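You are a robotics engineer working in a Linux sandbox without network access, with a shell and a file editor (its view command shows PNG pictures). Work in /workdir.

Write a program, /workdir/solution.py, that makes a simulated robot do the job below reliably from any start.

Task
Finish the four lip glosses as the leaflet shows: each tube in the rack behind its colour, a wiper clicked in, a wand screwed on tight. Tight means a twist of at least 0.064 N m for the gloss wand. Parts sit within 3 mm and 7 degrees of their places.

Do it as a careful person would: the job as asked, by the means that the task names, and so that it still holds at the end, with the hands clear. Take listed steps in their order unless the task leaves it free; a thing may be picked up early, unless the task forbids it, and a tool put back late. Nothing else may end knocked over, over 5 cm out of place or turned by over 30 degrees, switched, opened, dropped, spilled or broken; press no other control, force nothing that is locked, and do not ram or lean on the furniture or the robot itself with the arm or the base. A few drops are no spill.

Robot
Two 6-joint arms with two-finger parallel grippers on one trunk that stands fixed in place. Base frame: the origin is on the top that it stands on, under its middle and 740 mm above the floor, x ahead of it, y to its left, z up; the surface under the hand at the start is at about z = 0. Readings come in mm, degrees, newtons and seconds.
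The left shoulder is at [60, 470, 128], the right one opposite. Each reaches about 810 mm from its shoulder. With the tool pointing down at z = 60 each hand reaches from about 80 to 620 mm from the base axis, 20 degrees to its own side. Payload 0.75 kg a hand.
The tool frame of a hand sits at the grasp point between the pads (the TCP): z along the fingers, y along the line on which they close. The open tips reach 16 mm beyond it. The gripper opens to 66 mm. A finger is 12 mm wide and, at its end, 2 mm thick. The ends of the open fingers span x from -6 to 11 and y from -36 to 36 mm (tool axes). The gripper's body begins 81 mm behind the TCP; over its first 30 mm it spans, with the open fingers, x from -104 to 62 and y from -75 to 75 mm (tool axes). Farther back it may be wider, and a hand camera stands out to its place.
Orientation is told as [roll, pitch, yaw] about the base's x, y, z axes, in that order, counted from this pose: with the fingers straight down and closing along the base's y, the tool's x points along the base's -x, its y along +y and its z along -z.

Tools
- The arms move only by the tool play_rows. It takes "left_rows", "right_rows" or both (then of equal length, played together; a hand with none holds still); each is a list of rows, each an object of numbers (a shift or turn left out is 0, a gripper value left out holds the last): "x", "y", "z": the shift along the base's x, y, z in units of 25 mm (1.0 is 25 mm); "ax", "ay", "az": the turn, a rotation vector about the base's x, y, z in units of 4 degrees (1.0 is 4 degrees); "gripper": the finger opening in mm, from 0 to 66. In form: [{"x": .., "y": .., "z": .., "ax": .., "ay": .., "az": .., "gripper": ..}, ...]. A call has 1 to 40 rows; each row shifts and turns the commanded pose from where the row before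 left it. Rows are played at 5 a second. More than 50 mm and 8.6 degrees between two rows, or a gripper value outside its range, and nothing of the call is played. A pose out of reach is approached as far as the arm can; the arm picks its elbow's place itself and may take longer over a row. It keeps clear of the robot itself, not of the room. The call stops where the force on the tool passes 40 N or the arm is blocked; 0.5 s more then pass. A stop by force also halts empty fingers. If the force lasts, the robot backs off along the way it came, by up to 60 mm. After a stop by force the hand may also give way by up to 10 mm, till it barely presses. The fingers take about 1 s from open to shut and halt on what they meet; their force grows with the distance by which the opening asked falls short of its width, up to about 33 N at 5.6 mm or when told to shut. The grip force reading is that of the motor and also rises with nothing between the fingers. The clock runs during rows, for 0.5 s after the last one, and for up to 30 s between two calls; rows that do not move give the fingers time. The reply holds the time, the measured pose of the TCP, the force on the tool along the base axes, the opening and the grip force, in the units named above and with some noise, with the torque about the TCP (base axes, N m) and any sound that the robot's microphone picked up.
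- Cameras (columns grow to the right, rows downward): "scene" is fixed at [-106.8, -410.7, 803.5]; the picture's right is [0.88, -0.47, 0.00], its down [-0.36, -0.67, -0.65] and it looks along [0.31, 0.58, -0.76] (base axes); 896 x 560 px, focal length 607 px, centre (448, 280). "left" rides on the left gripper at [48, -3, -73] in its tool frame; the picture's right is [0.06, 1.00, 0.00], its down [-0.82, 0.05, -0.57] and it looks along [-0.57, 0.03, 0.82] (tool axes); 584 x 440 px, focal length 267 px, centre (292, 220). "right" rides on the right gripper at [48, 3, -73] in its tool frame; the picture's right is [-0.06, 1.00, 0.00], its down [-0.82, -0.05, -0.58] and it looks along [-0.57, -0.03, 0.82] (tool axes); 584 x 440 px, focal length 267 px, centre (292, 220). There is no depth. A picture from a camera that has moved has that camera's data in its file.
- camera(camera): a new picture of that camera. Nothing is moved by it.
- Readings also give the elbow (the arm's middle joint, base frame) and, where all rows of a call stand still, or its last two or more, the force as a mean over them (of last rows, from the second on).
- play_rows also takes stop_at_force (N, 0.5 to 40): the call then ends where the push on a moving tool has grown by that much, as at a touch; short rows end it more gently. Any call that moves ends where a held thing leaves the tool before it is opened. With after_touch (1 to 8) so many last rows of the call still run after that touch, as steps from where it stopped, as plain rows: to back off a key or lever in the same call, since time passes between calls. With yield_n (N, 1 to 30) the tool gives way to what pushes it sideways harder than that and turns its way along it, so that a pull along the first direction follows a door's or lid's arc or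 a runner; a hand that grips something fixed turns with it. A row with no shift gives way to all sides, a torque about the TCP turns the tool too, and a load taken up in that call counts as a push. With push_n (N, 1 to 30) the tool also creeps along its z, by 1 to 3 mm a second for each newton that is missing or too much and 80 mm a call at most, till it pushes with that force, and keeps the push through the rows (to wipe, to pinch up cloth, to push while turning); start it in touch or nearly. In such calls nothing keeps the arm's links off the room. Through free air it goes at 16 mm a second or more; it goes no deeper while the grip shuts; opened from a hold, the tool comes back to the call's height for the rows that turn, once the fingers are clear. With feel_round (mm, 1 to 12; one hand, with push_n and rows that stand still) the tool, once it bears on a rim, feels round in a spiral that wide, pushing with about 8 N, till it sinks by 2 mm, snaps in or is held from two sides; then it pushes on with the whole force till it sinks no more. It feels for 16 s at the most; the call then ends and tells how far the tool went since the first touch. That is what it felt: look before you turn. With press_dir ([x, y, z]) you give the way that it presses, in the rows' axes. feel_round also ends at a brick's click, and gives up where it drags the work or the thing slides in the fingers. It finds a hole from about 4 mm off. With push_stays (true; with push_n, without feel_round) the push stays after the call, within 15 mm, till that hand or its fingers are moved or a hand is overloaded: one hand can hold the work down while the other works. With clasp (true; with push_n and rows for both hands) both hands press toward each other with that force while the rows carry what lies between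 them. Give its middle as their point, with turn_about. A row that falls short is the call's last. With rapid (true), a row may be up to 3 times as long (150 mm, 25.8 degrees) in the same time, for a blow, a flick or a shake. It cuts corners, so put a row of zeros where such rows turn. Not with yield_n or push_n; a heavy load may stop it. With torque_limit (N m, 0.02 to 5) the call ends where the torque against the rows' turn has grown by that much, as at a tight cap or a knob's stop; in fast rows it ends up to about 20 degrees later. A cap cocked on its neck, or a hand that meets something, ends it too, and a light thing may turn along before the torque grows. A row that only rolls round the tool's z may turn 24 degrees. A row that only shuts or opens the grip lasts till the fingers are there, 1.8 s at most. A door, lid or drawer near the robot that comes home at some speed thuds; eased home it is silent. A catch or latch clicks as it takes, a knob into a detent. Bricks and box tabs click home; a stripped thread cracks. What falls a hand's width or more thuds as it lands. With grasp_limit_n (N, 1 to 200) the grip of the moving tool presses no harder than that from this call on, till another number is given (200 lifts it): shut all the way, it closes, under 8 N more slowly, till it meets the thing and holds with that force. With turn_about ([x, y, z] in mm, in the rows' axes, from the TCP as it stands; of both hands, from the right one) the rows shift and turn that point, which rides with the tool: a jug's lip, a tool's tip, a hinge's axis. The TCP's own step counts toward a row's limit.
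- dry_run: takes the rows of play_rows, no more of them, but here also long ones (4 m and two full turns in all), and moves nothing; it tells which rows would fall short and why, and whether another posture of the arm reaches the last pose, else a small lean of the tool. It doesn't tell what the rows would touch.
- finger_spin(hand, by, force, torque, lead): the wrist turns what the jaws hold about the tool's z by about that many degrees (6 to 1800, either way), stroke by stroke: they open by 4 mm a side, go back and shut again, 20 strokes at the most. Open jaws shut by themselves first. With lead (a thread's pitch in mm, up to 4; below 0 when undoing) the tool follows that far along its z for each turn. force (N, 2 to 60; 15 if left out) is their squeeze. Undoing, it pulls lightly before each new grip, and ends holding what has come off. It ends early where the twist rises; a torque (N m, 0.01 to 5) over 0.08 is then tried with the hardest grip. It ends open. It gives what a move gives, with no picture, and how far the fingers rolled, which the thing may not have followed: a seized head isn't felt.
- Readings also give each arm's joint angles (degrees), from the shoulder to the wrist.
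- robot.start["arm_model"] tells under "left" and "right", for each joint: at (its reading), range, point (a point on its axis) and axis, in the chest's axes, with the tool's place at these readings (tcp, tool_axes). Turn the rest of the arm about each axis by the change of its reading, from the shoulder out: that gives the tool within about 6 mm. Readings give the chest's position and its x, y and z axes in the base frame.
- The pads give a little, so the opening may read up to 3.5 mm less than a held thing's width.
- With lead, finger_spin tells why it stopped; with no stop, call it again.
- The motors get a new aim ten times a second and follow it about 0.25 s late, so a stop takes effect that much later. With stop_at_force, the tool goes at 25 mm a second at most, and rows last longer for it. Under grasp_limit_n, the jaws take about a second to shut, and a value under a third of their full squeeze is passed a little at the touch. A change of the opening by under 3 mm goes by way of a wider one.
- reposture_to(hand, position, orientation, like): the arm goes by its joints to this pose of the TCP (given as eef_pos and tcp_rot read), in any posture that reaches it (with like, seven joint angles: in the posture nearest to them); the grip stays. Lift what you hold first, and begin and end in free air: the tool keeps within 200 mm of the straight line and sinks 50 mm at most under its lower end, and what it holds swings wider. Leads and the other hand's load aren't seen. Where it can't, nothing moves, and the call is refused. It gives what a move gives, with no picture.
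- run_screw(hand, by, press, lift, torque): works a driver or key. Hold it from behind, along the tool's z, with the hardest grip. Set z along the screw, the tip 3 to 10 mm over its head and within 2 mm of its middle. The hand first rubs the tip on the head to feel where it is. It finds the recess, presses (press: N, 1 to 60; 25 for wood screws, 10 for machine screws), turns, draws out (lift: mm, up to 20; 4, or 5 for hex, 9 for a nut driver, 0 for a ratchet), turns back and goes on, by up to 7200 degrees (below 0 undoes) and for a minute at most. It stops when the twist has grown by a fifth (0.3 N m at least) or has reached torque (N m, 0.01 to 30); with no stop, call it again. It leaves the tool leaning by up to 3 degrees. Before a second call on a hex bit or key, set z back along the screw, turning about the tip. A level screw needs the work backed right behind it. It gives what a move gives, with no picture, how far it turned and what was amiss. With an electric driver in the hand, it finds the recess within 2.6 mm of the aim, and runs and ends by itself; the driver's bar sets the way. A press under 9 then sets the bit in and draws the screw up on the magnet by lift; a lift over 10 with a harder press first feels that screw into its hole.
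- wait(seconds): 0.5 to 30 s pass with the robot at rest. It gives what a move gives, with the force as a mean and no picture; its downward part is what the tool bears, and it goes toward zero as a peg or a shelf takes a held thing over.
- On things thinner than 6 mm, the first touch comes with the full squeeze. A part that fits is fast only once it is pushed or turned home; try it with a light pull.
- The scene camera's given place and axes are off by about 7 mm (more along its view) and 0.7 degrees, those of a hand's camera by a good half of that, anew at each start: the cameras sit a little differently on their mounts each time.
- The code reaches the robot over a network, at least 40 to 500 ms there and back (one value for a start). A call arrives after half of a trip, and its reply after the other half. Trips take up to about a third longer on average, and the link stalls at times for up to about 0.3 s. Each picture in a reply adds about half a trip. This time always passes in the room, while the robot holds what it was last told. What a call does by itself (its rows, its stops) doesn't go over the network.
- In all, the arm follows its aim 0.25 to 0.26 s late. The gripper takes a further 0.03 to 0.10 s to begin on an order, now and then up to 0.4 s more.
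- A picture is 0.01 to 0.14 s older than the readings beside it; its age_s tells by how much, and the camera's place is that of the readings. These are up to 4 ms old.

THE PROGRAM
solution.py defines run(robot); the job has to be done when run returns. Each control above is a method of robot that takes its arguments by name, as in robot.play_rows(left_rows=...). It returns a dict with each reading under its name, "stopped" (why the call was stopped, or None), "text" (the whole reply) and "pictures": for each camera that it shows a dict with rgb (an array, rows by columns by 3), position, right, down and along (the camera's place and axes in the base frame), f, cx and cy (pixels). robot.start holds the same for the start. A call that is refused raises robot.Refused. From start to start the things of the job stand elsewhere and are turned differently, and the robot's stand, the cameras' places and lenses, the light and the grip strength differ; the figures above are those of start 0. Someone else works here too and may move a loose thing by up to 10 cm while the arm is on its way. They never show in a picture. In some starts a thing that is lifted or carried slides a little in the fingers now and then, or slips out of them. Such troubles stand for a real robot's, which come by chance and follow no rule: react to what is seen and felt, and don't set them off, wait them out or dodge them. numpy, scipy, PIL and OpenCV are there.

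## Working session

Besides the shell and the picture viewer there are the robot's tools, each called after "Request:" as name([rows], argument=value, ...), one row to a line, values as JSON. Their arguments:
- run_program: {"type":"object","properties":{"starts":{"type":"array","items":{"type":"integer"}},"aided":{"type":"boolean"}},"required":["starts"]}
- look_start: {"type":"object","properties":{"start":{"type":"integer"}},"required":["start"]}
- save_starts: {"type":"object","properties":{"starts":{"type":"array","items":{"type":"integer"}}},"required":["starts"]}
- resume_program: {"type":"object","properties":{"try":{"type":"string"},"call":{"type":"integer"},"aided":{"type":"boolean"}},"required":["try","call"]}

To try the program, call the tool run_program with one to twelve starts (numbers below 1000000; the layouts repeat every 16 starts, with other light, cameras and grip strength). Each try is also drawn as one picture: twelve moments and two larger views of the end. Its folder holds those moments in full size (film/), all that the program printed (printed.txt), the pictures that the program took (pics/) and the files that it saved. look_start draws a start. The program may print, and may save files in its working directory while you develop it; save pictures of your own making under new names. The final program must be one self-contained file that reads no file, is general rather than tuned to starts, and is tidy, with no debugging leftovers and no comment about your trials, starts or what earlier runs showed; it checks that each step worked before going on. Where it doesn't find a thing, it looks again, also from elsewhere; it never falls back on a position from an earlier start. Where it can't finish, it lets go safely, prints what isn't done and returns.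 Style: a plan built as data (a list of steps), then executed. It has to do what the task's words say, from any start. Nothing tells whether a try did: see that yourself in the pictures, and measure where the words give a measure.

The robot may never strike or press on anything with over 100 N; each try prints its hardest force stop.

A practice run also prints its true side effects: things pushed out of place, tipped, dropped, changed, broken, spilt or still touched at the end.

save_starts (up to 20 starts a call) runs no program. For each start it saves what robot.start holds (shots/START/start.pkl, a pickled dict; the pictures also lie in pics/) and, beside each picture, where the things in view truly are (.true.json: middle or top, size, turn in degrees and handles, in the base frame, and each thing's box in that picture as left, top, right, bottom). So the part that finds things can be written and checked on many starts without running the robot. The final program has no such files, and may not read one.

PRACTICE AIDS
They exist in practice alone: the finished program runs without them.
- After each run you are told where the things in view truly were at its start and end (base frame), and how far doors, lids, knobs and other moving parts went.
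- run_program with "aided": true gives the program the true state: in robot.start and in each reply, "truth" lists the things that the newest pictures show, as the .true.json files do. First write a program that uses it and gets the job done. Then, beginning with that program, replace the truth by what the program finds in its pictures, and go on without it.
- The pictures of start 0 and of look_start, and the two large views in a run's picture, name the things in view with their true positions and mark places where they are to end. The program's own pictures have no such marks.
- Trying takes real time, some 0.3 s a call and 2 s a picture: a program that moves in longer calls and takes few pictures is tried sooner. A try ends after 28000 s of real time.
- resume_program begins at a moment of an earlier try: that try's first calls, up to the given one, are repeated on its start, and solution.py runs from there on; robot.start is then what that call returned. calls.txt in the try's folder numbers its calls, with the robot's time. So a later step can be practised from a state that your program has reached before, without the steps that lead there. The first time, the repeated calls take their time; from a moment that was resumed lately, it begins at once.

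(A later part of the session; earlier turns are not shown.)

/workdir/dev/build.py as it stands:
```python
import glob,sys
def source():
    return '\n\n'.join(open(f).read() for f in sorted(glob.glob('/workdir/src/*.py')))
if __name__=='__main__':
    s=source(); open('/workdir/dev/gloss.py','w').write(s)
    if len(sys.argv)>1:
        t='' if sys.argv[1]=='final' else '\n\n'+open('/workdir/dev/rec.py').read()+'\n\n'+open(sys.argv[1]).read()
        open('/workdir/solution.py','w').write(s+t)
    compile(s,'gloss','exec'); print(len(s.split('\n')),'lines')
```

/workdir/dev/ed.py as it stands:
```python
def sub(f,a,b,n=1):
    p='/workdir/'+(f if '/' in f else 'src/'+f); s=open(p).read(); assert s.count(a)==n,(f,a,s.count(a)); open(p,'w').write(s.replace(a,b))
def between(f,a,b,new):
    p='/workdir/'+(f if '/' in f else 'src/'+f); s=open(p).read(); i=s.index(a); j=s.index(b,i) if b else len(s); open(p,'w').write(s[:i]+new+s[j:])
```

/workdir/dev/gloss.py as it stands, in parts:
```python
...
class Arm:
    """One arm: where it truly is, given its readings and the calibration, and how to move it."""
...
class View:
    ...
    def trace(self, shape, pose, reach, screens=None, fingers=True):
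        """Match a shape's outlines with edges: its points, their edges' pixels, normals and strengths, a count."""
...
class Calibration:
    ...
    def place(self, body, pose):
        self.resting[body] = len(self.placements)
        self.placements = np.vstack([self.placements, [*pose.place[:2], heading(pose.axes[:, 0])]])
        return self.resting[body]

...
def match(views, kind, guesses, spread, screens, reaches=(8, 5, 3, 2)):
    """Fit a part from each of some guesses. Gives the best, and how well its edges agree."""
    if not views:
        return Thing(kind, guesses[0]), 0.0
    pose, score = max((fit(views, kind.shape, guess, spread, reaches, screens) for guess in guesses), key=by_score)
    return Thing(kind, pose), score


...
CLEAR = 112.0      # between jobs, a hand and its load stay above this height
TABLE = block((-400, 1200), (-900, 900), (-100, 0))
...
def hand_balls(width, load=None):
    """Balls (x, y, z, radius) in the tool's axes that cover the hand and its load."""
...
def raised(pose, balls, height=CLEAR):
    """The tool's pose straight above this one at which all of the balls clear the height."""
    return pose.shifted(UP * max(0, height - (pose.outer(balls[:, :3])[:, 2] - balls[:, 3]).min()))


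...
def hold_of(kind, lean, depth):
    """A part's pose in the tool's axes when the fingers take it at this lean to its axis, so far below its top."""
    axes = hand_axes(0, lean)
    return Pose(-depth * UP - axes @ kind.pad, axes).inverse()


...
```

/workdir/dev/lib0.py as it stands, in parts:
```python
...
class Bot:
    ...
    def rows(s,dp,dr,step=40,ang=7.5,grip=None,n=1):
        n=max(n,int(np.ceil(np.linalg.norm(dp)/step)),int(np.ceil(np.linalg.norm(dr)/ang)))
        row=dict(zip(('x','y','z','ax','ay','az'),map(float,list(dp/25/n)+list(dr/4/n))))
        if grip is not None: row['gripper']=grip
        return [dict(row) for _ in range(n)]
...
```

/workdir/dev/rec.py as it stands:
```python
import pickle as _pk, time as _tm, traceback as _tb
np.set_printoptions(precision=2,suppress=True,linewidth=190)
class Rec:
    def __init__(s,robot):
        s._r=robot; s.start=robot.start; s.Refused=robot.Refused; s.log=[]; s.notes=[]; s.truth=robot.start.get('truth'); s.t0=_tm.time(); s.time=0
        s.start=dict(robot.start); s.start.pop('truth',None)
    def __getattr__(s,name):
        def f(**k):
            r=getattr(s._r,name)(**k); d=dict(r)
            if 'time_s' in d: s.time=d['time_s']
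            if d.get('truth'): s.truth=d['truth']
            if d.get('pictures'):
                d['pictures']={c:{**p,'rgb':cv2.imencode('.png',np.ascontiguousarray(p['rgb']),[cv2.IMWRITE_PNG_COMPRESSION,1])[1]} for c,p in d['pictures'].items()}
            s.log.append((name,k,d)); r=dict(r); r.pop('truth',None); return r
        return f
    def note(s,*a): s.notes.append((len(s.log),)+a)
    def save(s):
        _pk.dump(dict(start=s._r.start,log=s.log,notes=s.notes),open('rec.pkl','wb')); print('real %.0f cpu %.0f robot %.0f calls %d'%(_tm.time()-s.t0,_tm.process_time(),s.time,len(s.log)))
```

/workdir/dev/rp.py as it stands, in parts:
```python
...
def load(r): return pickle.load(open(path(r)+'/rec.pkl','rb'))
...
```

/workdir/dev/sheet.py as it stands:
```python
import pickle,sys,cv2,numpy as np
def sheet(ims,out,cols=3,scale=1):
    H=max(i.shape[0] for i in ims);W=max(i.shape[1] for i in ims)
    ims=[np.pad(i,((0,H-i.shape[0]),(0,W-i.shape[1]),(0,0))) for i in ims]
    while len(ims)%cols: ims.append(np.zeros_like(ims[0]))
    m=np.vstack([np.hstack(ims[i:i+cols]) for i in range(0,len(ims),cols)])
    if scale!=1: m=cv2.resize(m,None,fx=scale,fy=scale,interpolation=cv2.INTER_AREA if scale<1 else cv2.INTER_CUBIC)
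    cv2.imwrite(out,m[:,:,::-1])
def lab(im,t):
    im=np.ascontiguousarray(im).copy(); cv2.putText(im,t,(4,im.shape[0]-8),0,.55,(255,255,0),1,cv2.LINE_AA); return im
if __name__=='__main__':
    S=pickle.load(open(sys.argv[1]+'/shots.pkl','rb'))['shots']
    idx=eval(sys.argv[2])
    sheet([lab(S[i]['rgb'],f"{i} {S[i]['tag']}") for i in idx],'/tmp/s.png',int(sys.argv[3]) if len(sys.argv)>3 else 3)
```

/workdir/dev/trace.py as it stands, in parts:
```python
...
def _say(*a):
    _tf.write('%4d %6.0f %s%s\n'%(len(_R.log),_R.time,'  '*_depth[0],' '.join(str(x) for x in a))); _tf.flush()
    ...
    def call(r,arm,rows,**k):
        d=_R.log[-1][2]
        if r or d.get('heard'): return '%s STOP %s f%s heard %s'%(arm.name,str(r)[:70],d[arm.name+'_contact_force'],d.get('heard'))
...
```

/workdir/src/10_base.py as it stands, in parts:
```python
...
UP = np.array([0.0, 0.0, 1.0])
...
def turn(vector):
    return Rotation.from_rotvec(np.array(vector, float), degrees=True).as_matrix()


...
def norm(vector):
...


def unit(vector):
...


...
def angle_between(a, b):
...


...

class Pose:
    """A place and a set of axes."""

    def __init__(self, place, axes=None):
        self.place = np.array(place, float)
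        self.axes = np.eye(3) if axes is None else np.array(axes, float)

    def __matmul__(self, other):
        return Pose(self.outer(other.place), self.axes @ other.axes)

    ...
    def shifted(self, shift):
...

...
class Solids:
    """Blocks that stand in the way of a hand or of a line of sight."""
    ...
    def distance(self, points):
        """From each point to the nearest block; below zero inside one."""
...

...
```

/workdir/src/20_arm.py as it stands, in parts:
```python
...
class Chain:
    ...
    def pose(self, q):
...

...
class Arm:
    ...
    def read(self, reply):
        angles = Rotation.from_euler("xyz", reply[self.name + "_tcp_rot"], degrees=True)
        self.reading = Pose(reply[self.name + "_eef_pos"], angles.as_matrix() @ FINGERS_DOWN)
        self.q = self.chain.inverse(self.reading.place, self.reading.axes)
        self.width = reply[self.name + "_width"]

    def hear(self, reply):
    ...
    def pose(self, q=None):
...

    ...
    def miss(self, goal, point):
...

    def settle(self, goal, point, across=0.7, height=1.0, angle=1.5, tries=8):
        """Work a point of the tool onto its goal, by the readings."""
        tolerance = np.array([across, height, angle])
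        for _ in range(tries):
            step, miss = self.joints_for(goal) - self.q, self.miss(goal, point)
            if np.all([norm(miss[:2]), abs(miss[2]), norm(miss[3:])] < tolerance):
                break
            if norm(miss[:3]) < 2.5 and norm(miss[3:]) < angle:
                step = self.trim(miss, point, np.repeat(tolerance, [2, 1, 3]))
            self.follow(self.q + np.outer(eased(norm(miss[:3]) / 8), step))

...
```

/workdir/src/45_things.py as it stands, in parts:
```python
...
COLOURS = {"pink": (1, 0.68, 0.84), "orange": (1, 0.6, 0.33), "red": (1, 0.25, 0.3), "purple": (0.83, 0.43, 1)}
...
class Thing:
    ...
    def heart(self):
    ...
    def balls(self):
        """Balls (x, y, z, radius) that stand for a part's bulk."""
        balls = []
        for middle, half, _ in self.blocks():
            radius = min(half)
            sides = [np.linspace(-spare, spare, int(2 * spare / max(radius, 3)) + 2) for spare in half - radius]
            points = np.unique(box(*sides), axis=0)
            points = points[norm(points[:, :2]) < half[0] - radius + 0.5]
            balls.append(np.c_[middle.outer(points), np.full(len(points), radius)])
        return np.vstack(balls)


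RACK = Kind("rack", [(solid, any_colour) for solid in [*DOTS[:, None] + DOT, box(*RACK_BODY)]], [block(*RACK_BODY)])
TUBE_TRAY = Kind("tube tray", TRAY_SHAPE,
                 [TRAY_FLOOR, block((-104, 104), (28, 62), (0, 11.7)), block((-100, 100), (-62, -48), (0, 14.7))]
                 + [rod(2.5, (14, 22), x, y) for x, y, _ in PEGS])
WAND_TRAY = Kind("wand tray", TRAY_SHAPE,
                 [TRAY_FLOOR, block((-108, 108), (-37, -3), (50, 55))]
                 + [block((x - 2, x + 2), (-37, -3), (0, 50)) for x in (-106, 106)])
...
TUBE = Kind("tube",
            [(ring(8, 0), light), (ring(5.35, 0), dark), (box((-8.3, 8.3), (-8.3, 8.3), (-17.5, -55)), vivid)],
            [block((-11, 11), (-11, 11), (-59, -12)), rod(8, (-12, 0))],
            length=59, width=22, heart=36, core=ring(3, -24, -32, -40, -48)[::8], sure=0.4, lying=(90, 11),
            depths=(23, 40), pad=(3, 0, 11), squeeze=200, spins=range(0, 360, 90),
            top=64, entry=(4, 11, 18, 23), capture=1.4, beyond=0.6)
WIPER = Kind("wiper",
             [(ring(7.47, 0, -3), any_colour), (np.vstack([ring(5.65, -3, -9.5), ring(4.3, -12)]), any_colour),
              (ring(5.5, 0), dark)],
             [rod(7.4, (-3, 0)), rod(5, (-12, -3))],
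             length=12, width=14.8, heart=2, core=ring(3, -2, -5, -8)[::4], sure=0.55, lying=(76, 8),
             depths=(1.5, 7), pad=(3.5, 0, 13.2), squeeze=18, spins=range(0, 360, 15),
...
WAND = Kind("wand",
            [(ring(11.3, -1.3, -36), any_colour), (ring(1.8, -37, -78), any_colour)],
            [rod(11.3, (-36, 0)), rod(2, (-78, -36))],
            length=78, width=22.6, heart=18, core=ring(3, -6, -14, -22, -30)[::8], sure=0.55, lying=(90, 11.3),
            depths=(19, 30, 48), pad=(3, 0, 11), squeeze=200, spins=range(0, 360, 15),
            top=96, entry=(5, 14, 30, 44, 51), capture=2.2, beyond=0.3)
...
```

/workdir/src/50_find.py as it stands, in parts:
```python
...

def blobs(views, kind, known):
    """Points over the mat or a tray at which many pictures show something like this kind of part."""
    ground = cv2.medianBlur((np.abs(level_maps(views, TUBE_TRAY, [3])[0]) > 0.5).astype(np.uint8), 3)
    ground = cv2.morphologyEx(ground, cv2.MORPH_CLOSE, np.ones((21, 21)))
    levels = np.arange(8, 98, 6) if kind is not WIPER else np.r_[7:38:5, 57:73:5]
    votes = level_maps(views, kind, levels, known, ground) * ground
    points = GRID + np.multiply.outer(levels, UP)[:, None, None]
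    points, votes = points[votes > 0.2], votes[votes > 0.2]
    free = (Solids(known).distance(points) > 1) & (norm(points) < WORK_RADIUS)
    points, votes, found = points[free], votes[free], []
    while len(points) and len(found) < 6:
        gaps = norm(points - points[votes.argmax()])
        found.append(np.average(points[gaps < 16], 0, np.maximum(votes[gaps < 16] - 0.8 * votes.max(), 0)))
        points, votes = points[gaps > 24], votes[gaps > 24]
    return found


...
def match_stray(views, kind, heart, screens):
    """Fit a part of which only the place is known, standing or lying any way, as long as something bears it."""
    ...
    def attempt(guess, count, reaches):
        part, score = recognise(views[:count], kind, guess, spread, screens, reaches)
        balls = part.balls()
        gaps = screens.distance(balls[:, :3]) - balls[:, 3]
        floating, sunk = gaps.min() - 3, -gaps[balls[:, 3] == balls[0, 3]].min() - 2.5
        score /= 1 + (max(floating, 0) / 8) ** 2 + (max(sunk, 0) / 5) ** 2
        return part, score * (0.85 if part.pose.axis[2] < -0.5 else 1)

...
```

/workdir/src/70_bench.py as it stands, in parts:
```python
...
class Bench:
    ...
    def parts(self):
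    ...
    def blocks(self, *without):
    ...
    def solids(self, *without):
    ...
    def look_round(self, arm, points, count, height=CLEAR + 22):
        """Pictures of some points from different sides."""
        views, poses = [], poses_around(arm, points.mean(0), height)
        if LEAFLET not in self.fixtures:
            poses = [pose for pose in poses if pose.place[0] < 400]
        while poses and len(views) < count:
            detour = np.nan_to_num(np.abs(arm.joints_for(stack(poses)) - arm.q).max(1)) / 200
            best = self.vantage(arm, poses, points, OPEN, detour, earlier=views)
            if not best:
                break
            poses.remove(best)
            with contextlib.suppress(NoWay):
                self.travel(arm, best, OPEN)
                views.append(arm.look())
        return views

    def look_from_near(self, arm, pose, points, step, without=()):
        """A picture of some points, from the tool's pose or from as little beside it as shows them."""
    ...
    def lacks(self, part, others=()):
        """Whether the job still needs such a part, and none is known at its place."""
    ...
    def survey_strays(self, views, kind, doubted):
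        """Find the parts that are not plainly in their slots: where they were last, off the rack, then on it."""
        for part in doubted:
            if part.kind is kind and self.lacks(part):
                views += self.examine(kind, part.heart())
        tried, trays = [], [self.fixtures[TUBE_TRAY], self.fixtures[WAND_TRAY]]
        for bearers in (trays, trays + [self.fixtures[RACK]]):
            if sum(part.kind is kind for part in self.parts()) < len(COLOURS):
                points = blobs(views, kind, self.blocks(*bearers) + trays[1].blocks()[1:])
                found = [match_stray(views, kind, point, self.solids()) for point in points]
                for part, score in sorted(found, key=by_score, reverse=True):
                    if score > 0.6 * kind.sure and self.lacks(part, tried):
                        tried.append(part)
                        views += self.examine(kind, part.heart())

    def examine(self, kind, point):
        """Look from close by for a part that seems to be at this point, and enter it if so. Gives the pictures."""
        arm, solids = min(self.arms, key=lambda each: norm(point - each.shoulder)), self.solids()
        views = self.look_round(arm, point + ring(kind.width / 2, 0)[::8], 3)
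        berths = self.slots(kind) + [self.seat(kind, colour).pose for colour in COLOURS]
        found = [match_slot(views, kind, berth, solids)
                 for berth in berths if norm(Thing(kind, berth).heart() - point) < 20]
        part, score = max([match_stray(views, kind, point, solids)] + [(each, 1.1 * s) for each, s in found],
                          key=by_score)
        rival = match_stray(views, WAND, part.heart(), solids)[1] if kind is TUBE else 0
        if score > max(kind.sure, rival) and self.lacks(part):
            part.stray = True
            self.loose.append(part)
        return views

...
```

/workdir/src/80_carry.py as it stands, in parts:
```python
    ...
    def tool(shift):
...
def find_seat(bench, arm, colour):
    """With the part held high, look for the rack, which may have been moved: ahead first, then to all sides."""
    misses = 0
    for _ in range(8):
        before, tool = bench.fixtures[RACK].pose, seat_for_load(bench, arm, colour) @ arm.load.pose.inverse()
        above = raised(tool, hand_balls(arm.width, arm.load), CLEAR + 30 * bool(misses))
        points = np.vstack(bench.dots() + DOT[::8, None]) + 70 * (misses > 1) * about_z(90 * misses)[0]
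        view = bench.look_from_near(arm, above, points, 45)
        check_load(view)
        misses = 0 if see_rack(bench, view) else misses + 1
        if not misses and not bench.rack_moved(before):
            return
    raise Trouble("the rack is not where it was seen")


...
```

```bash
cd /workdir/dev; export OMP_NUM_THREADS=1; python - <<'EOF'
from ed import *
sub('20_arm.py','''        self.width = reply[self.name + "_width"]
''','''        self.width, self.force = reply[self.name + "_width"], reply[self.name + "_contact_force"]
''')
sub('20_arm.py','''        """Work a point of the tool onto its goal, by the readings."""''','''        """Work a point of the tool onto its goal, by the readings, or until it stands on something."""''')
sub('20_arm.py','''            if np.all([norm(miss[:2]), abs(miss[2]), norm(miss[3:])] < tolerance):
''','''            if np.all([norm(miss[:2]), abs(miss[2]), norm(miss[3:])] < tolerance) or miss[2] < 0 < self.force[2] - 10:
''')
sub('10_base.py','''class Pose:
''','''def straightened(axes, lean):
    """Tool axes that are tipped toward fingers down until they lean by no more than this."""
    return turn(unit(np.cross(axes[:, 2], -UP)) * max(0, angle_between(axes[:, 2], -UP) - lean)) @ axes


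class Pose:
''')
sub('80_carry.py','''        above = raised(tool, hand_balls(arm.width, arm.load), CLEAR + 30 * bool(misses))
''','''        tool = Pose(tool.place, straightened(tool.axes, 20 if misses else 35))
        above = raised(tool, hand_balls(arm.width, arm.load), CLEAR + 30 * bool(misses))
''')
sub('70_bench.py','''        tried, trays = [], [self.fixtures[TUBE_TRAY], self.fixtures[WAND_TRAY]]
        for bearers in (trays, trays + [self.fixtures[RACK]]):
            if sum(part.kind is kind for part in self.parts()) < len(COLOURS):
                points = blobs(views, kind, self.blocks(*bearers) + trays[1].blocks()[1:])
                found = [match_stray(views, kind, point, self.solids()) for point in points]
''','''        tried = []
        for bearers in ([], [self.fixtures[RACK]]):
            if sum(part.kind is kind for part in self.parts()) < len(COLOURS):
                found = [match_stray(views, kind, point, self.solids()) for point in self.blobs(views, kind, bearers)]
''')
sub('70_bench.py','''    def examine(self, kind, point):
''','''    def blobs(self, views, kind, bearers=()):
        """Points that look like such a part and are none that is known: on the mat, the trays or the bearers."""
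        trays = self.fixtures[TUBE_TRAY], self.fixtures[WAND_TRAY]
        return find_blobs(views, kind, self.blocks(*trays, *bearers) + trays[1].blocks()[1:])

    def examine(self, kind, point):
''')
sub('50_find.py','def blobs(','def find_blobs(')
between('70_bench.py','''        part, score = max([match_stray(views, kind, point, solids)]''','''        return views

    def name_colours''','''        found = [(part, 1.1 * score) for part, score in found] + [match_stray(views, kind, point, solids)]
        if views and max(map(by_score, found)) < kind.sure:
            nearby = [blob for blob in self.blobs(views, kind) if norm(blob - point) < 50]
            found += [match_stray(views, kind, blob, solids) for blob in nearby[:2]]
        part, score = max(found, key=by_score)
        rival = match_stray(views, WAND, part.heart(), solids)[1] if kind is TUBE else 0
        if score > max(kind.sure, rival) and self.lacks(part):
            floors = Solids([TABLE] + [self.fixtures[tray].blocks()[0] for tray in (TUBE_TRAY, WAND_TRAY)])
            part.pose, part.stray = part.pose.shifted(UP * max(0, -part.gaps(floors).min())), True
            self.loose.append(part)
''')
sub('45_things.py','''        return np.vstack(balls)


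RACK =''','''        return np.vstack(balls)

    def gaps(self, solids):
        """How far each of a part's balls stays from the solids."""
        balls = self.balls()
        return solids.distance(balls[:, :3]) - balls[:, 3]


RACK =''')
sub('50_find.py','''        balls = part.balls()
        gaps = screens.distance(balls[:, :3]) - balls[:, 3]
        floating, sunk = gaps.min() - 3, -gaps[balls[:, 3] == balls[0, 3]].min() - 2.5
''','''        gaps, radii = part.gaps(screens), part.balls()[:, 3]
        floating, sunk = gaps.min() - 3, -gaps[radii == radii[0]].min() - 2.5
''')
EOF
python build.py; python - <<'EOF'
from rp import *
for K in (WIPER,WAND,TUBE):
    b=Thing(K,Pose([0,0,0])).balls(); print(K.name,len(b)); 
    if K is WIPER: print(b)
# gaps of lying things at their true heights
for K,top,tilt in ((WIPER,8,76),(WIPER,13.4,77),(WAND,11.3,90),(WIPER,12,0)):
    print(K.name,Thing(K,Pose([300,0,top],turn([0,tilt,0]))).gaps(Solids([TABLE])).min())
EOF
```

```text
1945 lines
wiper 17
[[-5.9   0.   -1.5   1.5 ]
 [-2.95 -2.95 -1.5   1.5 ]
 [-2.95  0.   -1.5   1.5 ]
 [-2.95  2.95 -1.5   1.5 ]
 [ 0.   -5.9  -1.5   1.5 ]
 [ 0.   -2.95 -1.5   1.5 ]
 [ 0.    0.   -1.5   1.5 ]
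 [ 0.    2.95 -1.5   1.5 ]
 [ 0.    5.9  -1.5   1.5 ]
 [ 2.95 -2.95 -1.5   1.5 ]
 [ 2.95  0.   -1.5   1.5 ]
 [ 2.95  2.95 -1.5   1.5 ]
 [ 5.9   0.   -1.5   1.5 ]
 [-0.5  -0.5  -7.5   4.5 ]
 [-0.5   0.5  -7.5   4.5 ]
 [ 0.5  -0.5  -7.5   4.5 ]
 [ 0.5   0.5  -7.5   4.5 ]]
wand 17
tube 4
wiper 0.4123725891113281
wiper 5.813789367675781
wand -7.629394538355427e-07
wiper 0.0
```

```bash
cd /workdir/runs; grep -l "" */printed.txt | wc -l; grep -h "not in the fingers" */printed.txt | sort | uniq -c; grep -l "not in the fingers" */printed.txt; grep -il "left the tool\|leaves the tool\|slip\|slid" */printed.txt */trace.txt */calls.txt 2>/dev/null | head; grep -h "STOP" */trace.txt | sed 's/.*STOP //; s/f\[.*heard/ heard/; s/row [0-9]*/row/' | sort | uniq -c | sort -rn | head -20; ls 020_start70; head -c 1500 020_start70/calls.txt
```

```text
58
     96 None  heard snap
     75 stopped in row (left hand): the torque grew by the amount asked; the  heard None
     63 stopped in row (left hand): the torque grew by the amount asked; th  heard None
     26 stopped in row (right hand): the torque grew by the amount asked; th  heard None
     24 stopped in row (right hand): the torque grew by the amount asked; t  heard None
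      2 stopped in row (right hand): the force on the tool passed its limit   heard None
      2 stopped in row (left hand): the force on the tool passed its limit a  heard None
      1 stopped in row (right hand): the torque grew by the amount asked; the commanded pose is now the measured one f[1.5 4.3 1. ] tw 0.093
      1 stopped in row (right hand): the torque grew by the amount asked; the commanded pose is now the measured one f[1.4 3.1 0.9] tw 0.132
      1 stopped in row (right hand): the torque grew by the amount asked; the commanded pose is now the measured one f[0.6 2.2 1.7] tw 0.131
      1 stopped in row (right hand): the torque grew by the amount asked; the commanded pose is now the measured one f[0.3 1.5 1.2] tw 0.090
      1 stopped in row (right hand): the torque grew by the amount asked; the commanded pose is now the measured one f[-1.8 -3.3 -1.4] tw 0.076
      1 stopped in row (right hand): the torque grew by the amount asked; the commanded pose is now the measured one f[-1.2 -2.3 -2.4] tw 0.068
      1 stopped in row (right hand): the torque grew by the amount asked; the commanded pose is now the measured one f[-0.2 -1.8  0.6] tw 0.028
      1 stopped in row (right hand): the torque grew by the amount asked; the commanded pose is now the measured one f[ 0.   0.8 -0.3] tw 0.093
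      1 stopped in row (left hand): the torque grew by the amount asked; the commanded pose is now the measured one f[-2.1  4.9  0.2] tw 0.111
      1 stopped in row (left hand): the torque grew by the amount asked; the commanded pose is now the measured one f[-1.2  2.2 -0.9] tw 0.025
      1 stopped in row (left hand): the torque grew by the amount asked; the commanded pose is now the measured one f[-1.1  2.7 -0.1] tw 0.100
      1 stopped in row (left hand): the torque grew by the amount asked; the commanded pose is now the measured one f[-0.4  0.7 -0.6] tw 0.085
      1 stopped in row (left hand): the torque grew by the amount asked; the commanded pose is now the measured one f[-0.2  1.   0.1] tw 0.083
calls.txt
film
film.png
pics
printed.txt
rec.pkl
solution.py
trace.txt
1 3.9 s play_rows
2 8.4 s play_rows
3 8.5 s camera
4 11.2 s play_rows
5 11.3 s camera
6 18.0 s play_rows
7 18.1 s camera
8 21.4 s play_rows
9 21.5 s camera
10 25.8 s play_rows
11 25.9 s camera
12 30.1 s play_rows
13 30.3 s camera
14 33.8 s play_rows
15 33.9 s camera
16 38.1 s play_rows
17 38.3 s camera
18 43.3 s play_rows
19 47.6 s play_rows
20 47.7 s camera
21 50.3 s play_rows
22 50.5 s camera
23 57.0 s play_rows
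24 57.1 s camera
25 60.3 s play_rows
26 60.4 s camera
27 64.7 s play_rows
28 64.8 s camera
29 68.5 s play_rows
30 68.6 s camera
31 71.6 s play_rows
32 71.8 s camera
33 76.0 s play_rows
34 76.1 s camera
35 81.6 s play_rows
36 85.9 s play_rows
37 86.0 s camera
38 88.6 s play_rows
39 88.8 s camera
40 95.2 s play_rows
41 95.4 s camera
42 98.6 s play_rows
43 98.7 s camera
44 102.9 s play_rows
45 103.1 s camera
46 106.5 s play_rows
47 106.6 s camera
48 109.6 s play_rows
49 109.8 s camera
50 114.0 s play_rows
51 114.3 s camera
52 119.0 s play_rows
53 123.1 s play_rows
54 123.3 s camera
55 125.9 s play_rows
56 126.0 s camera
57 132.6 s play_rows
58 132.7 s camera
59 135.9 s play_rows
60 136.0 s camera
61 140.3 s play_rows
62 140.4 s camera
63 144.2 s play_rows
64 144.3 s camera
65 147.3 s play_rows
66 147.5 s camera
67 151.3 s play_rows
68 151.5 s camera
69 156.8 s play_rows
70 160.5 s play_rows
71 160.7 s camera
72 163.3 s play_rows
73 163.4 s camera
74 169.9 s play_rows
75 170.1 s camera
76 173.2 s play_rows
77 173.3 s camera
78 177.7 s play_rows
79 177.8 s camera
80 182.
```

```bash
cd /workdir/dev; export OMP_NUM_THREADS=1; python - <<'EOF'
from rp import *
import re
for r in sorted(glob.glob('/workdir/runs/0[12][0-9]_*/trace.txt')):
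    if r.split('/')[-2]<'016': continue
    prev=None; kind=None; out=[]
    for l in open(r):
        m=re.match(r' *(\d+) +\d+ +take +cost \S+ \w+ <(\w+).* lean (\S+)',l)
        if m:
            K={'tube':TUBE,'wiper':WIPER,'wand':WAND}[m[2]]; lean=float(m[3]); prev=[hold_of(K,lean,d).place for d in K.depths]; first=True
        m=re.match(r' *(\d+) +\d+ +check_load -> P\[(.*?)\]',l)
        if m and prev is not None:
            p=np.array(m[2].split(),float); d=min((p-x for x in prev),key=norm)
            if norm(d)>(4.5 if first else 2.5): out.append(f'{m[1]} {K.name}{"*" if first else ""} {d.round(0)}')
            prev=[p]; first=False
    if out: print(r.split('/')[-2],'; '.join(out)[:400])
EOF
```

```text
018_start15 273 tube [ 4. -0. -7.]; 275 tube [-3.  0.  6.]; 351 tube* [ 5. -0. -8.]; 504 wiper [ 3. -0. -8.]
018_start2 703 wiper [-0.  0. -4.]
018_start9 268 wiper [ 1.  0. -2.]; 279 wiper [ 2. -0. -6.]; 306 wiper [-1.  0.  2.]; 332 wiper [ 1.  0. -3.]
019_start48 141 tube [-3.  0.  1.]
019_start51 141 tube [0. 0. 3.]
019_start62 154 tube [ 2. -0.  6.]; 266 tube [-0. -0.  3.]; 364 wiper [-2. -0.  4.]
020_start70 379 tube* [-1.  0.  6.]
020_start77 410 wand [-2. -0.  2.]
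```

```bash
cd /workdir/dev; export OMP_NUM_THREADS=1; cat trace.py > trace_fault.py; cat >> trace_fault.py <<'EOF'

def _fault():
    import os,random
    rnd=random.Random(int(os.getcwd().split('start')[-1]))
    plan={k:(rnd.randrange(4),*rnd.choice([(1,0.6),(1,1),(2,0.4),(2,0.7),(2,1),(3,1)])) for k in ('tube','wiper','wand')}
    _say('FAULT plan',plan)
    state=dict(load=None,n=collections.Counter(),calls=0); call=Arm.call
    def g(arm,rows,**k):
        if not arm.load or 'grasp_limit_n' in k: return call(arm,rows,**k)
        name=arm.load.kind.name
        if arm.load is not state['load']: state['load']=arm.load; state['n'][name]+=1; state['calls']=0
        state['calls']+=1; nth,at,part=plan[name]
        if state['n'][name]!=nth+1 or state['calls']!=at: return call(arm,rows,**k)
        call(arm,rows[:max(1,int(len(rows)*part))],**k)
        call(arm,[{'gripper':arm.width+6},{'x':0.},{'x':0.},{'gripper':0.}])
        _say('FAULT dropped',name,arm.pose().place.round())
        return 'the held thing left the tool'
    Arm.call=g
EOF
python build.py trace_fault.py
```

```text
1945 lines
```

Request:
run_program(starts=[79,95,76,78,73,82,85,86], aided=true)

```text
start 79: the program ran to its end; ended at 3157 s after 1281 calls; force stops 0; side effects: none; picture: runs/021_start79/film.png
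truly, at the start (base frame, mm): filling rack middle [209.0, -68.0, 14.0], turned -3.0 degrees; pink gloss tube middle [340.0, 275.0, 35.0], turned -93.0 degrees; orange gloss tube middle [345.0, 383.0, 35.0], turned -93.0 degrees; red gloss tube middle [338.0, 221.0, 35.0], turned -93.0 degrees; purple gloss tube middle [343.0, 329.0, 35.0], turned -93.0 degrees; white wiper middle [246.0, 388.0, 21.0], turned 87.0 degrees; gloss wand middle [279.0, -190.0, 52.0], turned 93.0 degrees; white wiper middle [243.0, 334.0, 21.0], turned 87.0 degrees; gloss wand middle [283.0, -244.0, 52.0], turned 93.0 degrees; white wiper middle [240.0, 280.0, 21.0], turned 87.0 degrees; gloss wand middle [286.0, -298.0, 52.0], turned 93.0 degrees; white wiper middle [238.0, 226.0, 21.0], turned 87.0 degrees; gloss wand middle [289.0, -352.0, 52.0], turned 93.0 degrees; wand tray middle [304.0, -270.0, 28.0], turned -87.0 degrees; gloss leaflet middle [564.0, -46.0, 133.0], turned -93.0 degrees; tube tray middle [297.0, 304.0, 11.0], turned -93.0 degrees
truly, at the end (base frame, mm): filling rack middle [209.0, -69.0, 14.0], turned -4.0 degrees; pink gloss tube middle [132.0, -55.0, 35.0], turned -96.0 degrees; orange gloss tube middle [66.0, -156.0, 30.0], turned -6.0 degrees; red gloss tube middle [236.0, -62.0, 35.0], turned 173.0 degrees; purple gloss tube middle [287.0, -65.0, 35.0], turned 173.0 degrees; white wiper middle [245.0, 389.0, 21.0], turned 87.0 degrees; gloss wand middle [287.0, -65.0, 52.0], turned 38.0 degrees; gloss wand middle [236.0, -62.0, 52.0], turned 114.0 degrees; gloss wand middle [132.0, -55.0, 52.0], turned 114.0 degrees; gloss wand middle [287.0, -351.0, 52.0], turned 97.0 degrees; tube tray middle [296.0, 305.0, 11.0], turned -93.0 degrees; wand tray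 middle [304.0, -270.0, 28.0], turned -87.0 degrees
orange, stand the tube in the rack: the left arm was stopped: the held thing left the tool
orange, stand the tube in the rack: the tube does not go into its place
orange, stand the tube in the rack: no tube for the orange gloss is in the pictures
orange, stand the tube in the rack: no tube for the orange gloss is in the pictures
orange, stand the tube in the rack: no tube for the orange gloss is in the pictures
orange, stand the tube in the rack: no tube for the orange gloss is in the pictures
purple, set a wiper in the neck: the left arm was stopped: the held thing left the tool
red, set a wand in the tube: the right arm was stopped: the held thing left the tool
Not done: orange, stand the tube in the rack
Not done: orange, set a wiper in the neck
Not done: orange, click the wiper in
Not done: orange, set a wand in the tube
Not done: orange, screw the wand tight
real 4090 cpu 509 robot 3156 calls 1281

start 95: the program ran to its end; ended at 4244 s after 1595 calls; force stops 0; side effects: none; picture: runs/021_start95/film.png
truly, at the start (base frame, mm): filling rack middle [209.0, -68.0, 14.0], turned -3.0 degrees; pink gloss tube middle [340.0, 275.0, 35.0], turned -93.0 degrees; orange gloss tube middle [345.0, 383.0, 35.0], turned -93.0 degrees; red gloss tube middle [338.0, 221.0, 35.0], turned -93.0 degrees; purple gloss tube middle [343.0, 329.0, 35.0], turned -93.0 degrees; white wiper middle [246.0, 388.0, 21.0], turned 87.0 degrees; gloss wand middle [279.0, -190.0, 52.0], turned 93.0 degrees; white wiper middle [243.0, 334.0, 21.0], turned 87.0 degrees; gloss wand middle [283.0, -244.0, 52.0], turned 93.0 degrees; white wiper middle [240.0, 280.0, 21.0], turned 87.0 degrees; gloss wand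 middle [286.0, -298.0, 52.0], turned 93.0 degrees; white wiper middle [238.0, 226.0, 21.0], turned 87.0 degrees; gloss wand middle [289.0, -352.0, 52.0], turned 93.0 degrees; wand tray middle [304.0, -270.0, 28.0], turned -87.0 degrees; gloss leaflet middle [564.0, -46.0, 133.0], turned -93.0 degrees; tube tray middle [297.0, 304.0, 11.0], turned -93.0 degrees
truly, at the end (base frame, mm): filling rack middle [185.0, -61.0, 14.0], turned -4.0 degrees; pink gloss tube middle [109.0, -47.0, 35.0], turned -94.0 degrees; orange gloss tube middle [160.0, -51.0, 35.0], turned -97.0 degrees; red gloss tube middle [212.0, -54.0, 35.0], turned 174.0 degrees; purple gloss tube middle [264.0, -58.0, 35.0], turned 175.0 degrees; gloss wand middle [264.0, -58.0, 52.0], turned 39.0 degrees; white wiper middle [212.0, -54.0, 62.0], turned -66.0 degrees; gloss wand middle [109.0, -47.0, 57.0], turned 123.0 degrees; white wiper middle [160.0, -51.0, 62.0], turned -11.0 degrees; gloss wand middle [212.0, -54.0, 52.0], turned 152.0 degrees; gloss wand middle [160.0, -51.0, 52.0], turned 74.0 degrees; tube tray middle [296.0, 304.0, 11.0], turned -93.0 degrees; wand tray middle [304.0, -270.0, 28.0], turned -86.0 degrees
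orange, stand the tube in the rack: the left arm was stopped: the held thing left the tool
orange, stand the tube in the rack: no hand can bring a tube to the orange pocket
pink, set a wiper in the neck: the left arm was stopped: the held thing left the tool
pink, set a wand in the tube: the right arm was stopped: the held thing left the tool
pink, set a wand in the tube: the pink seat does not show from close by
pink, set a wand in the tube: the pink seat does not show from close by
pink, set a wand in the tube: the pink seat does not show from close by
pink, set a wand in the tube: the pink seat does not show from close by
pink, set a wand in the tube: the pink seat does not show from close by
Not done: pink, set a wand in the tube
Not done: pink, screw the wand tight
real 5007 cpu 595 robot 4244 calls 1595

start 76: the program ran to its end; ended at 1761 s after 836 calls; force stops 0; side effects: none; picture: runs/021_start76/film.png
truly, at the start (base frame, mm): filling rack middle [248.0, 13.0, 14.0], turned 45.0 degrees; pink gloss tube middle [322.0, 252.0, 35.0], turned -87.0 degrees; orange gloss tube middle [316.0, 360.0, 35.0], turned -87.0 degrees; red gloss tube middle [324.0, 198.0, 35.0], turned -87.0 degrees; purple gloss tube middle [319.0, 306.0, 35.0], turned -87.0 degrees; white wiper middle [216.0, 355.0, 21.0], turned 93.0 degrees; gloss wand middle [290.0, -156.0, 52.0], turned 83.0 degrees; white wiper middle [233.0, 281.0, 12.0], turned 19.0 degrees; gloss wand middle [284.0, -209.0, 52.0], turned 83.0 degrees; white wiper middle [222.0, 247.0, 21.0], turned 93.0 degrees; gloss wand middle [277.0, -263.0, 52.0], turned 83.0 degrees; white wiper middle [225.0, 193.0, 21.0], turned 93.0 degrees; gloss wand middle [270.0, -317.0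, 52.0], turned 83.0 degrees; wand tray middle [300.0, -239.0, 28.0], turned -97.0 degrees; gloss leaflet middle [559.0, -73.0, 133.0], turned -92.0 degrees; tube tray middle [275.0, 277.0, 11.0], turned -87.0 degrees
truly, at the end (base frame, mm): filling rack middle [248.0, 13.0, 14.0], turned 45.0 degrees; pink gloss tube middle [187.0, -36.0, 35.0], turned -137.0 degrees; orange gloss tube middle [224.0, 1.0, 35.0], turned -137.0 degrees; red gloss tube middle [260.0, 38.0, 35.0], turned -48.0 degrees; purple gloss tube middle [297.0, 75.0, 35.0], turned -136.0 degrees; gloss wand middle [297.0, 75.0, 52.0], turned 88.0 degrees; gloss wand middle [260.0, 38.0, 52.0], turned 73.0 degrees; gloss wand middle [224.0, 1.0, 52.0], turned 72.0 degrees; gloss wand middle [187.0, -36.0, 52.0], turned 103.0 degrees; tube tray middle [275.0, 277.0, 11.0], turned -87.0 degrees; wand tray middle [298.0, -241.0, 28.0], turned -96.0 degrees
red, stand the tube in the rack: the left arm was stopped: the held thing left the tool
purple, set a wiper in the neck: the left arm was stopped: the held thing left the tool
purple, set a wiper in the neck: the wiper is not where it was seen
red, set a wand in the tube: the right arm was stopped: the held thing left the tool
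All four glosses are finished.
real 2461 cpu 175 robot 1761 calls 836

start 78: the program ran to its end; ended at 2827 s after 1017 calls; force stops 0; side effects: none; picture: runs/021_start78/film.png
truly, at the start (base frame, mm): filling rack middle [267.0, -23.0, 14.0], turned 148.0 degrees; pink gloss tube middle [332.0, 293.0, 35.0], turned -99.0 degrees; orange gloss tube middle [348.0, 399.0, 35.0], turned -99.0 degrees; red gloss tube middle [324.0, 239.0, 35.0], turned -99.0 degrees; purple gloss tube middle [340.0, 346.0, 35.0], turned -99.0 degrees; gloss wand middle [275.0, -165.0, 52.0], turned 91.0 degrees; gloss wand middle [276.0, -219.0, 52.0], turned 91.0 degrees; white wiper middle [233.0, 308.0, 21.0], turned 81.0 degrees; gloss wand middle [277.0, -273.0, 52.0], turned 91.0 degrees; white wiper middle [225.0, 255.0, 21.0], turned 81.0 degrees; gloss wand middle [274.0, -369.0, 38.0], turned 40.0 degrees; wand tray middle [297.0, -245.0, 28.0], turned -89.0 degrees; gloss leaflet middle [561.0, 9.0, 133.0], turned -87.0 degrees; tube tray middle [292.0, 326.0, 11.0], turned -99.0 degrees
truly, at the end (base frame, mm): filling rack middle [268.0, -23.0, 14.0], turned 149.0 degrees; pink gloss tube middle [330.0, -71.0, 35.0], turned -35.0 degrees; orange gloss tube middle [285.0, -44.0, 35.0], turned 56.0 degrees; red gloss tube middle [241.0, -17.0, 35.0], turned -123.0 degrees; purple gloss tube middle [197.0, 10.0, 35.0], turned -121.0 degrees; gloss wand middle [275.0, -165.0, 52.0], turned 91.0 degrees; white wiper middle [216.0, -5.0, 33.0], turned 92.0 degrees; gloss wand middle [285.0, -44.0, 52.0], turned -168.0 degrees; gloss wand middle [241.0, -17.0, 52.0], turned 173.0 degrees; gloss wand middle [330.0, -71.0, 52.0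], turned 85.0 degrees; tube tray middle [291.0, 326.0, 11.0], turned -99.0 degrees; wand tray middle [297.0, -246.0, 28.0], turned -89.0 degrees
orange, stand the tube in the rack: the left arm was stopped: the held thing left the tool
red, set a wiper in the neck: the left arm was stopped: the held thing left the tool
purple, set a wiper in the neck: no hand can bring a wiper to the purple pocket
purple, set a wiper in the neck: no hand can bring a wiper to the purple pocket
purple, set a wiper in the neck: no hand can bring a wiper to the purple pocket
purple, set a wiper in the neck: no hand can bring a wiper to the purple pocket
purple, set a wiper in the neck: no hand can bring a wiper to the purple pocket
purple, set a wiper in the neck: no hand can bring a wiper to the purple pocket
red, set a wand in the tube: the right arm was stopped: the held thing left the tool
Not done: purple, set a wiper in the neck
Not done: purple, click the wiper in
Not done: purple, set a wand in the tube
Not done: purple, screw the wand tight
real 3564 cpu 450 robot 2827 calls 1017

start 73: the program ran to its end; ended at 2048 s after 903 calls; force stops 0; side effects: none; picture: runs/021_start73/film.png
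truly, at the start (base frame, mm): filling rack middle [275.0, -29.0, 14.0], turned -114.0 degrees; pink gloss tube middle [336.0, 235.0, 35.0], turned -89.0 degrees; orange gloss tube middle [334.0, 343.0, 35.0], turned -89.0 degrees; red gloss tube middle [337.0, 181.0, 35.0], turned -89.0 degrees; purple gloss tube middle [335.0, 289.0, 35.0], turned -89.0 degrees; white wiper middle [234.0, 340.0, 21.0], turned 91.0 degrees; gloss wand middle [258.0, -232.0, 52.0], turned 91.0 degrees; white wiper middle [235.0, 286.0, 21.0], turned 91.0 degrees; gloss wand middle [259.0, -286.0, 52.0], turned 91.0 degrees; white wiper middle [218.0, 252.0, 11.0], turned -114.0 degrees; gloss wand middle [260.0, -340.0, 52.0], turned 91.0 degrees; white wiper middle [237.0, 178.0, 21.0], turned 91.0 degrees; gloss wand middle [261.0, -394.0, 52.0], turned 91.0 degrees; tube tray middle [290.0, 261.0, 11.0], turned -89.0 degrees; gloss leaflet middle [548.0, -126.0, 133.0], turned -90.0 degrees; wand tray middle [279.0, -313.0, 28.0], turned -89.0 degrees
truly, at the end (base frame, mm): filling rack middle [275.0, -29.0, 14.0], turned -114.0 degrees; pink gloss tube middle [315.0, 39.0, 35.0], turned -116.0 degrees; orange gloss tube middle [294.0, -9.0, 35.0], turned -116.0 degrees; red gloss tube middle [273.0, -56.0, 35.0], turned -117.0 degrees; purple gloss tube middle [251.0, -104.0, 35.0], turned 154.0 degrees; gloss wand middle [315.0, 39.0, 52.0], turned 93.0 degrees; gloss wand middle [294.0, -9.0, 52.0], turned -113.0 degrees; gloss wand middle [273.0, -56.0, 52.0], turned 124.0 degrees; gloss wand middle [251.0, -104.0, 52.0], turned 139.0 degrees; wand tray middle [279.0, -313.0, 28.0], turned -89.0 degrees; tube tray middle [290.0, 261.0, 11.0], turned -89.0 degrees
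red, stand the tube in the rack: the left arm was stopped: the held thing left the tool
purple, set a wiper in the neck: the left arm was stopped: the held thing left the tool
orange, set a wand in the tube: the right arm was stopped: the held thing left the tool
All four glosses are finished.
real 2907 cpu 324 robot 2048 calls 903

start 82: the program ran to its end; ended at 3012 s after 1189 calls; force stops 0; side effects: none; picture: runs/021_start82/film.png
truly, at the start (base frame, mm): filling rack middle [255.0, 47.0, 14.0], turned 152.0 degrees; pink gloss tube middle [344.0, 248.0, 35.0], turned -92.0 degrees; orange gloss tube middle [347.0, 356.0, 35.0], turned -92.0 degrees; red gloss tube middle [342.0, 194.0, 35.0], turned -92.0 degrees; purple gloss tube middle [345.0, 302.0, 35.0], turned -92.0 degrees; white wiper middle [247.0, 359.0, 21.0], turned 88.0 degrees; gloss wand middle [287.0, -164.0, 52.0], turned 83.0 degrees; white wiper middle [245.0, 305.0, 21.0], turned 88.0 degrees; gloss wand middle [281.0, -218.0, 52.0], turned 83.0 degrees; white wiper middle [244.0, 251.0, 21.0], turned 88.0 degrees; gloss wand middle [274.0, -271.0, 52.0], turned 83.0 degrees; white wiper middle [242.0, 197.0, 21.0], turned 88.0 degrees; gloss wand middle [260.0, -358.0, 51.0], turned 145.0 degrees; wand tray middle [297.0, -247.0, 28.0], turned -97.0 degrees; tube tray middle [300.0, 276.0, 11.0], turned -92.0 degrees; gloss leaflet middle [561.0, 13.0, 133.0], turned -86.0 degrees
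truly, at the end (base frame, mm): filling rack middle [255.0, 47.0, 14.0], turned 152.0 degrees; pink gloss tube middle [320.0, 3.0, 35.0], turned -120.0 degrees; orange gloss tube middle [274.0, 27.0, 35.0], turned 152.0 degrees; red gloss tube middle [228.0, 51.0, 35.0], turned -120.0 degrees; purple gloss tube middle [181.0, 75.0, 35.0], turned -120.0 degrees; white wiper middle [246.0, 360.0, 21.0], turned 88.0 degrees; gloss wand middle [181.0, 75.0, 52.0], turned 90.0 degrees; gloss wand middle [228.0, 51.0, 52.0], turned 105.0 degrees; gloss wand middle [260.0, 27.0, 64.0], turned 106.0 degrees; gloss wand middle [320.0, 3.0, 52.0], turned -58.0 degrees; tube tray middle [298.0, 277.0, 11.0], turned -92.0 degrees; wand tray middle [297.0, -247.0, 28.0], turned -97.0 degrees
orange, stand the tube in the rack: the left arm was stopped: the held thing left the tool
orange, stand the tube in the rack: the tube is not where it was seen
orange, stand the tube in the rack: no tube for the orange gloss is in the pictures
orange, stand the tube in the rack: no tube for the orange gloss is in the pictures
orange, stand the tube in the rack: no tube for the orange gloss is in the pictures
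orange, stand the tube in the rack: no tube for the orange gloss is in the pictures
purple, set a wiper in the neck: the left arm was stopped: the held thing left the tool
red, set a wand in the tube: the right arm was stopped: the held thing left the tool
Not done: orange, stand the tube in the rack
Not done: orange, set a wiper in the neck
Not done: orange, click the wiper in
Not done: orange, set a wand in the tube
Not done: orange, screw the wand tight
real 4017 cpu 600 robot 3012 calls 1189

start 85: the program ran to its end; ended at 2098 s after 876 calls; force stops 0; side effects: none; picture: runs/021_start85/film.png
truly, at the start (base frame, mm): filling rack middle [214.0, -13.0, 14.0], turned -20.0 degrees; pink gloss tube middle [386.0, 226.0, 35.0], turned -93.0 degrees; orange gloss tube middle [391.0, 334.0, 35.0], turned -93.0 degrees; red gloss tube middle [384.0, 172.0, 35.0], turned -93.0 degrees; purple gloss tube middle [389.0, 280.0, 35.0], turned -93.0 degrees; white wiper middle [292.0, 339.0, 21.0], turned 87.0 degrees; gloss wand middle [336.0, -144.0, 12.0], turned -8.0 degrees; white wiper middle [289.0, 285.0, 21.0], turned 87.0 degrees; gloss wand middle [329.0, -263.0, 52.0], turned 88.0 degrees; white wiper middle [286.0, 231.0, 21.0], turned 87.0 degrees; gloss wand middle [327.0, -317.0, 52.0], turned 88.0 degrees; white wiper middle [284.0, 177.0, 21.0], turned 87.0 degrees; gloss wand middle [324.0, -371.0, 52.0], turned 88.0 degrees; wand tray middle [348.0, -291.0, 28.0], turned -92.0 degrees; tube tray middle [343.0, 255.0, 11.0], turned -93.0 degrees; gloss leaflet middle [600.0, -83.0, 133.0], turned -92.0 degrees
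truly, at the end (base frame, mm): filling rack middle [215.0, -14.0, 14.0], turned -20.0 degrees; pink gloss tube middle [144.0, 21.0, 35.0], turned -113.0 degrees; orange gloss tube middle [193.0, 3.0, 35.0], turned -23.0 degrees; red gloss tube middle [242.0, -15.0, 35.0], turned -113.0 degrees; purple gloss tube middle [291.0, -33.0, 35.0], turned -112.0 degrees; gloss wand middle [144.0, 21.0, 52.0], turned 127.0 degrees; gloss wand middle [193.0, 3.0, 52.0], turned -157.0 degrees; gloss wand middle [242.0, -15.0, 52.0], turned 37.0 degrees; gloss wand middle [291.0, -33.0, 52.0], turned 53.0 degrees; wand tray middle [348.0, -291.0, 28.0], turned -92.0 degrees; tube tray middle [342.0, 256.0, 11.0], turned -93.0 degrees
orange, stand the tube in the rack: the left arm was stopped: the held thing left the tool
pink, set a wiper in the neck: the left arm was stopped: the held thing left the tool
pink, set a wand in the tube: the right arm was stopped: the held thing left the tool
All four glosses are finished.
real 2932 cpu 337 robot 2098 calls 876

start 86: the program ran to its end; ended at 4568 s after 1689 calls; force stops 0; side effects: none; picture: runs/021_start86/film.png
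truly, at the start (base frame, mm): filling rack middle [291.0, 97.0, 14.0], turned -90.0 degrees; pink gloss tube middle [326.0, 369.0, 35.0], turned -88.0 degrees; orange gloss tube middle [323.0, 477.0, 35.0], turned -88.0 degrees; red gloss tube middle [327.0, 315.0, 35.0], turned -88.0 degrees; purple gloss tube middle [324.0, 423.0, 35.0], turned -88.0 degrees; white wiper middle [223.0, 474.0, 21.0], turned 92.0 degrees; gloss wand middle [267.0, -62.0, 52.0], turned 90.0 degrees; white wiper middle [224.0, 420.0, 21.0], turned 92.0 degrees; gloss wand middle [267.0, -116.0, 52.0], turned 90.0 degrees; white wiper middle [226.0, 366.0, 21.0], turned 92.0 degrees; gloss wand middle [267.0, -170.0, 52.0], turned 90.0 degrees; white wiper middle [227.0, 312.0, 21.0], turned 92.0 degrees; gloss wand middle [321.0, -303.0, 12.0], turned 108.0 degrees; wand tray middle [287.0, -143.0, 28.0], turned -90.0 degrees; gloss leaflet middle [524.0, 96.0, 133.0], turned -90.0 degrees; tube tray middle [280.0, 395.0, 11.0], turned -88.0 degrees
truly, at the end (base frame, mm): filling rack middle [346.0, 113.0, 14.0], turned -91.0 degrees; pink gloss tube middle [356.0, 191.0, 35.0], turned -93.0 degrees; orange gloss tube middle [355.0, 139.0, 35.0], turned -91.0 degrees; red gloss tube middle [355.0, 101.0, 41.0], turned -91.0 degrees; purple gloss tube middle [353.0, 35.0, 35.0], turned 180.0 degrees; gloss wand middle [355.0, 139.0, 52.0], turned 59.0 degrees; white wiper middle [415.0, 172.0, 6.0], turned -8.0 degrees; gloss wand middle [267.0, -116.0, 52.0], turned 90.0 degrees; gloss wand middle [266.0, -170.0, 52.0], turned 90.0 degrees; gloss wand middle [356.0, 191.0, 52.0], turned 59.0 degrees; tube tray middle [279.0, 395.0, 11.0], turned -89.0 degrees; wand tray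 middle [287.0, -143.0, 28.0], turned -90.0 degrees
pink, stand the tube in the rack: the left arm was stopped: the held thing left the tool
red, set a wiper in the neck: the left arm was stopped: the held thing left the tool
red, set a wiper in the neck: the wiper is not where it was seen
red, click the wiper in: the left arm was stopped: stopped in row 5 (left hand): the held thing left the tool; the commanded pose is now the measured one
red, click the wiper in: the red wiper did not snap in
red, set a wiper in the neck: the wiper is not where it was seen
red, set a wiper in the neck: the fingers shut to 0.0 mm, not on the wiper
red, set a wiper in the neck: no wiper for the red gloss is in the pictures
purple, set a wiper in the neck: no wiper for the purple gloss is in the pictures
purple, set a wiper in the neck: no wiper for the purple gloss is in the pictures
purple, set a wiper in the neck: no hand can bring a wiper to the purple pocket
purple, set a wiper in the neck: the fingers shut to 19.6 mm, not on the wiper
purple, set a wiper in the neck: no hand can bring a wiper to the purple pocket
purple, set a wiper in the neck: no hand can bring a wiper to the purple pocket
pink, set a wand in the tube: the right arm was stopped: the held thing left the tool
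Not done: red, set a wiper in the neck
Not done: red, click the wiper in
Not done: purple, set a wiper in the neck
Not done: purple, click the wiper in
Not done: red, set a wand in the tube
Not done: purple, set a wand in the tube
Not done: red, screw the wand tight
Not done: purple, screw the wand tight
real 5491 cpu 1008 robot 4568 calls 1689
```

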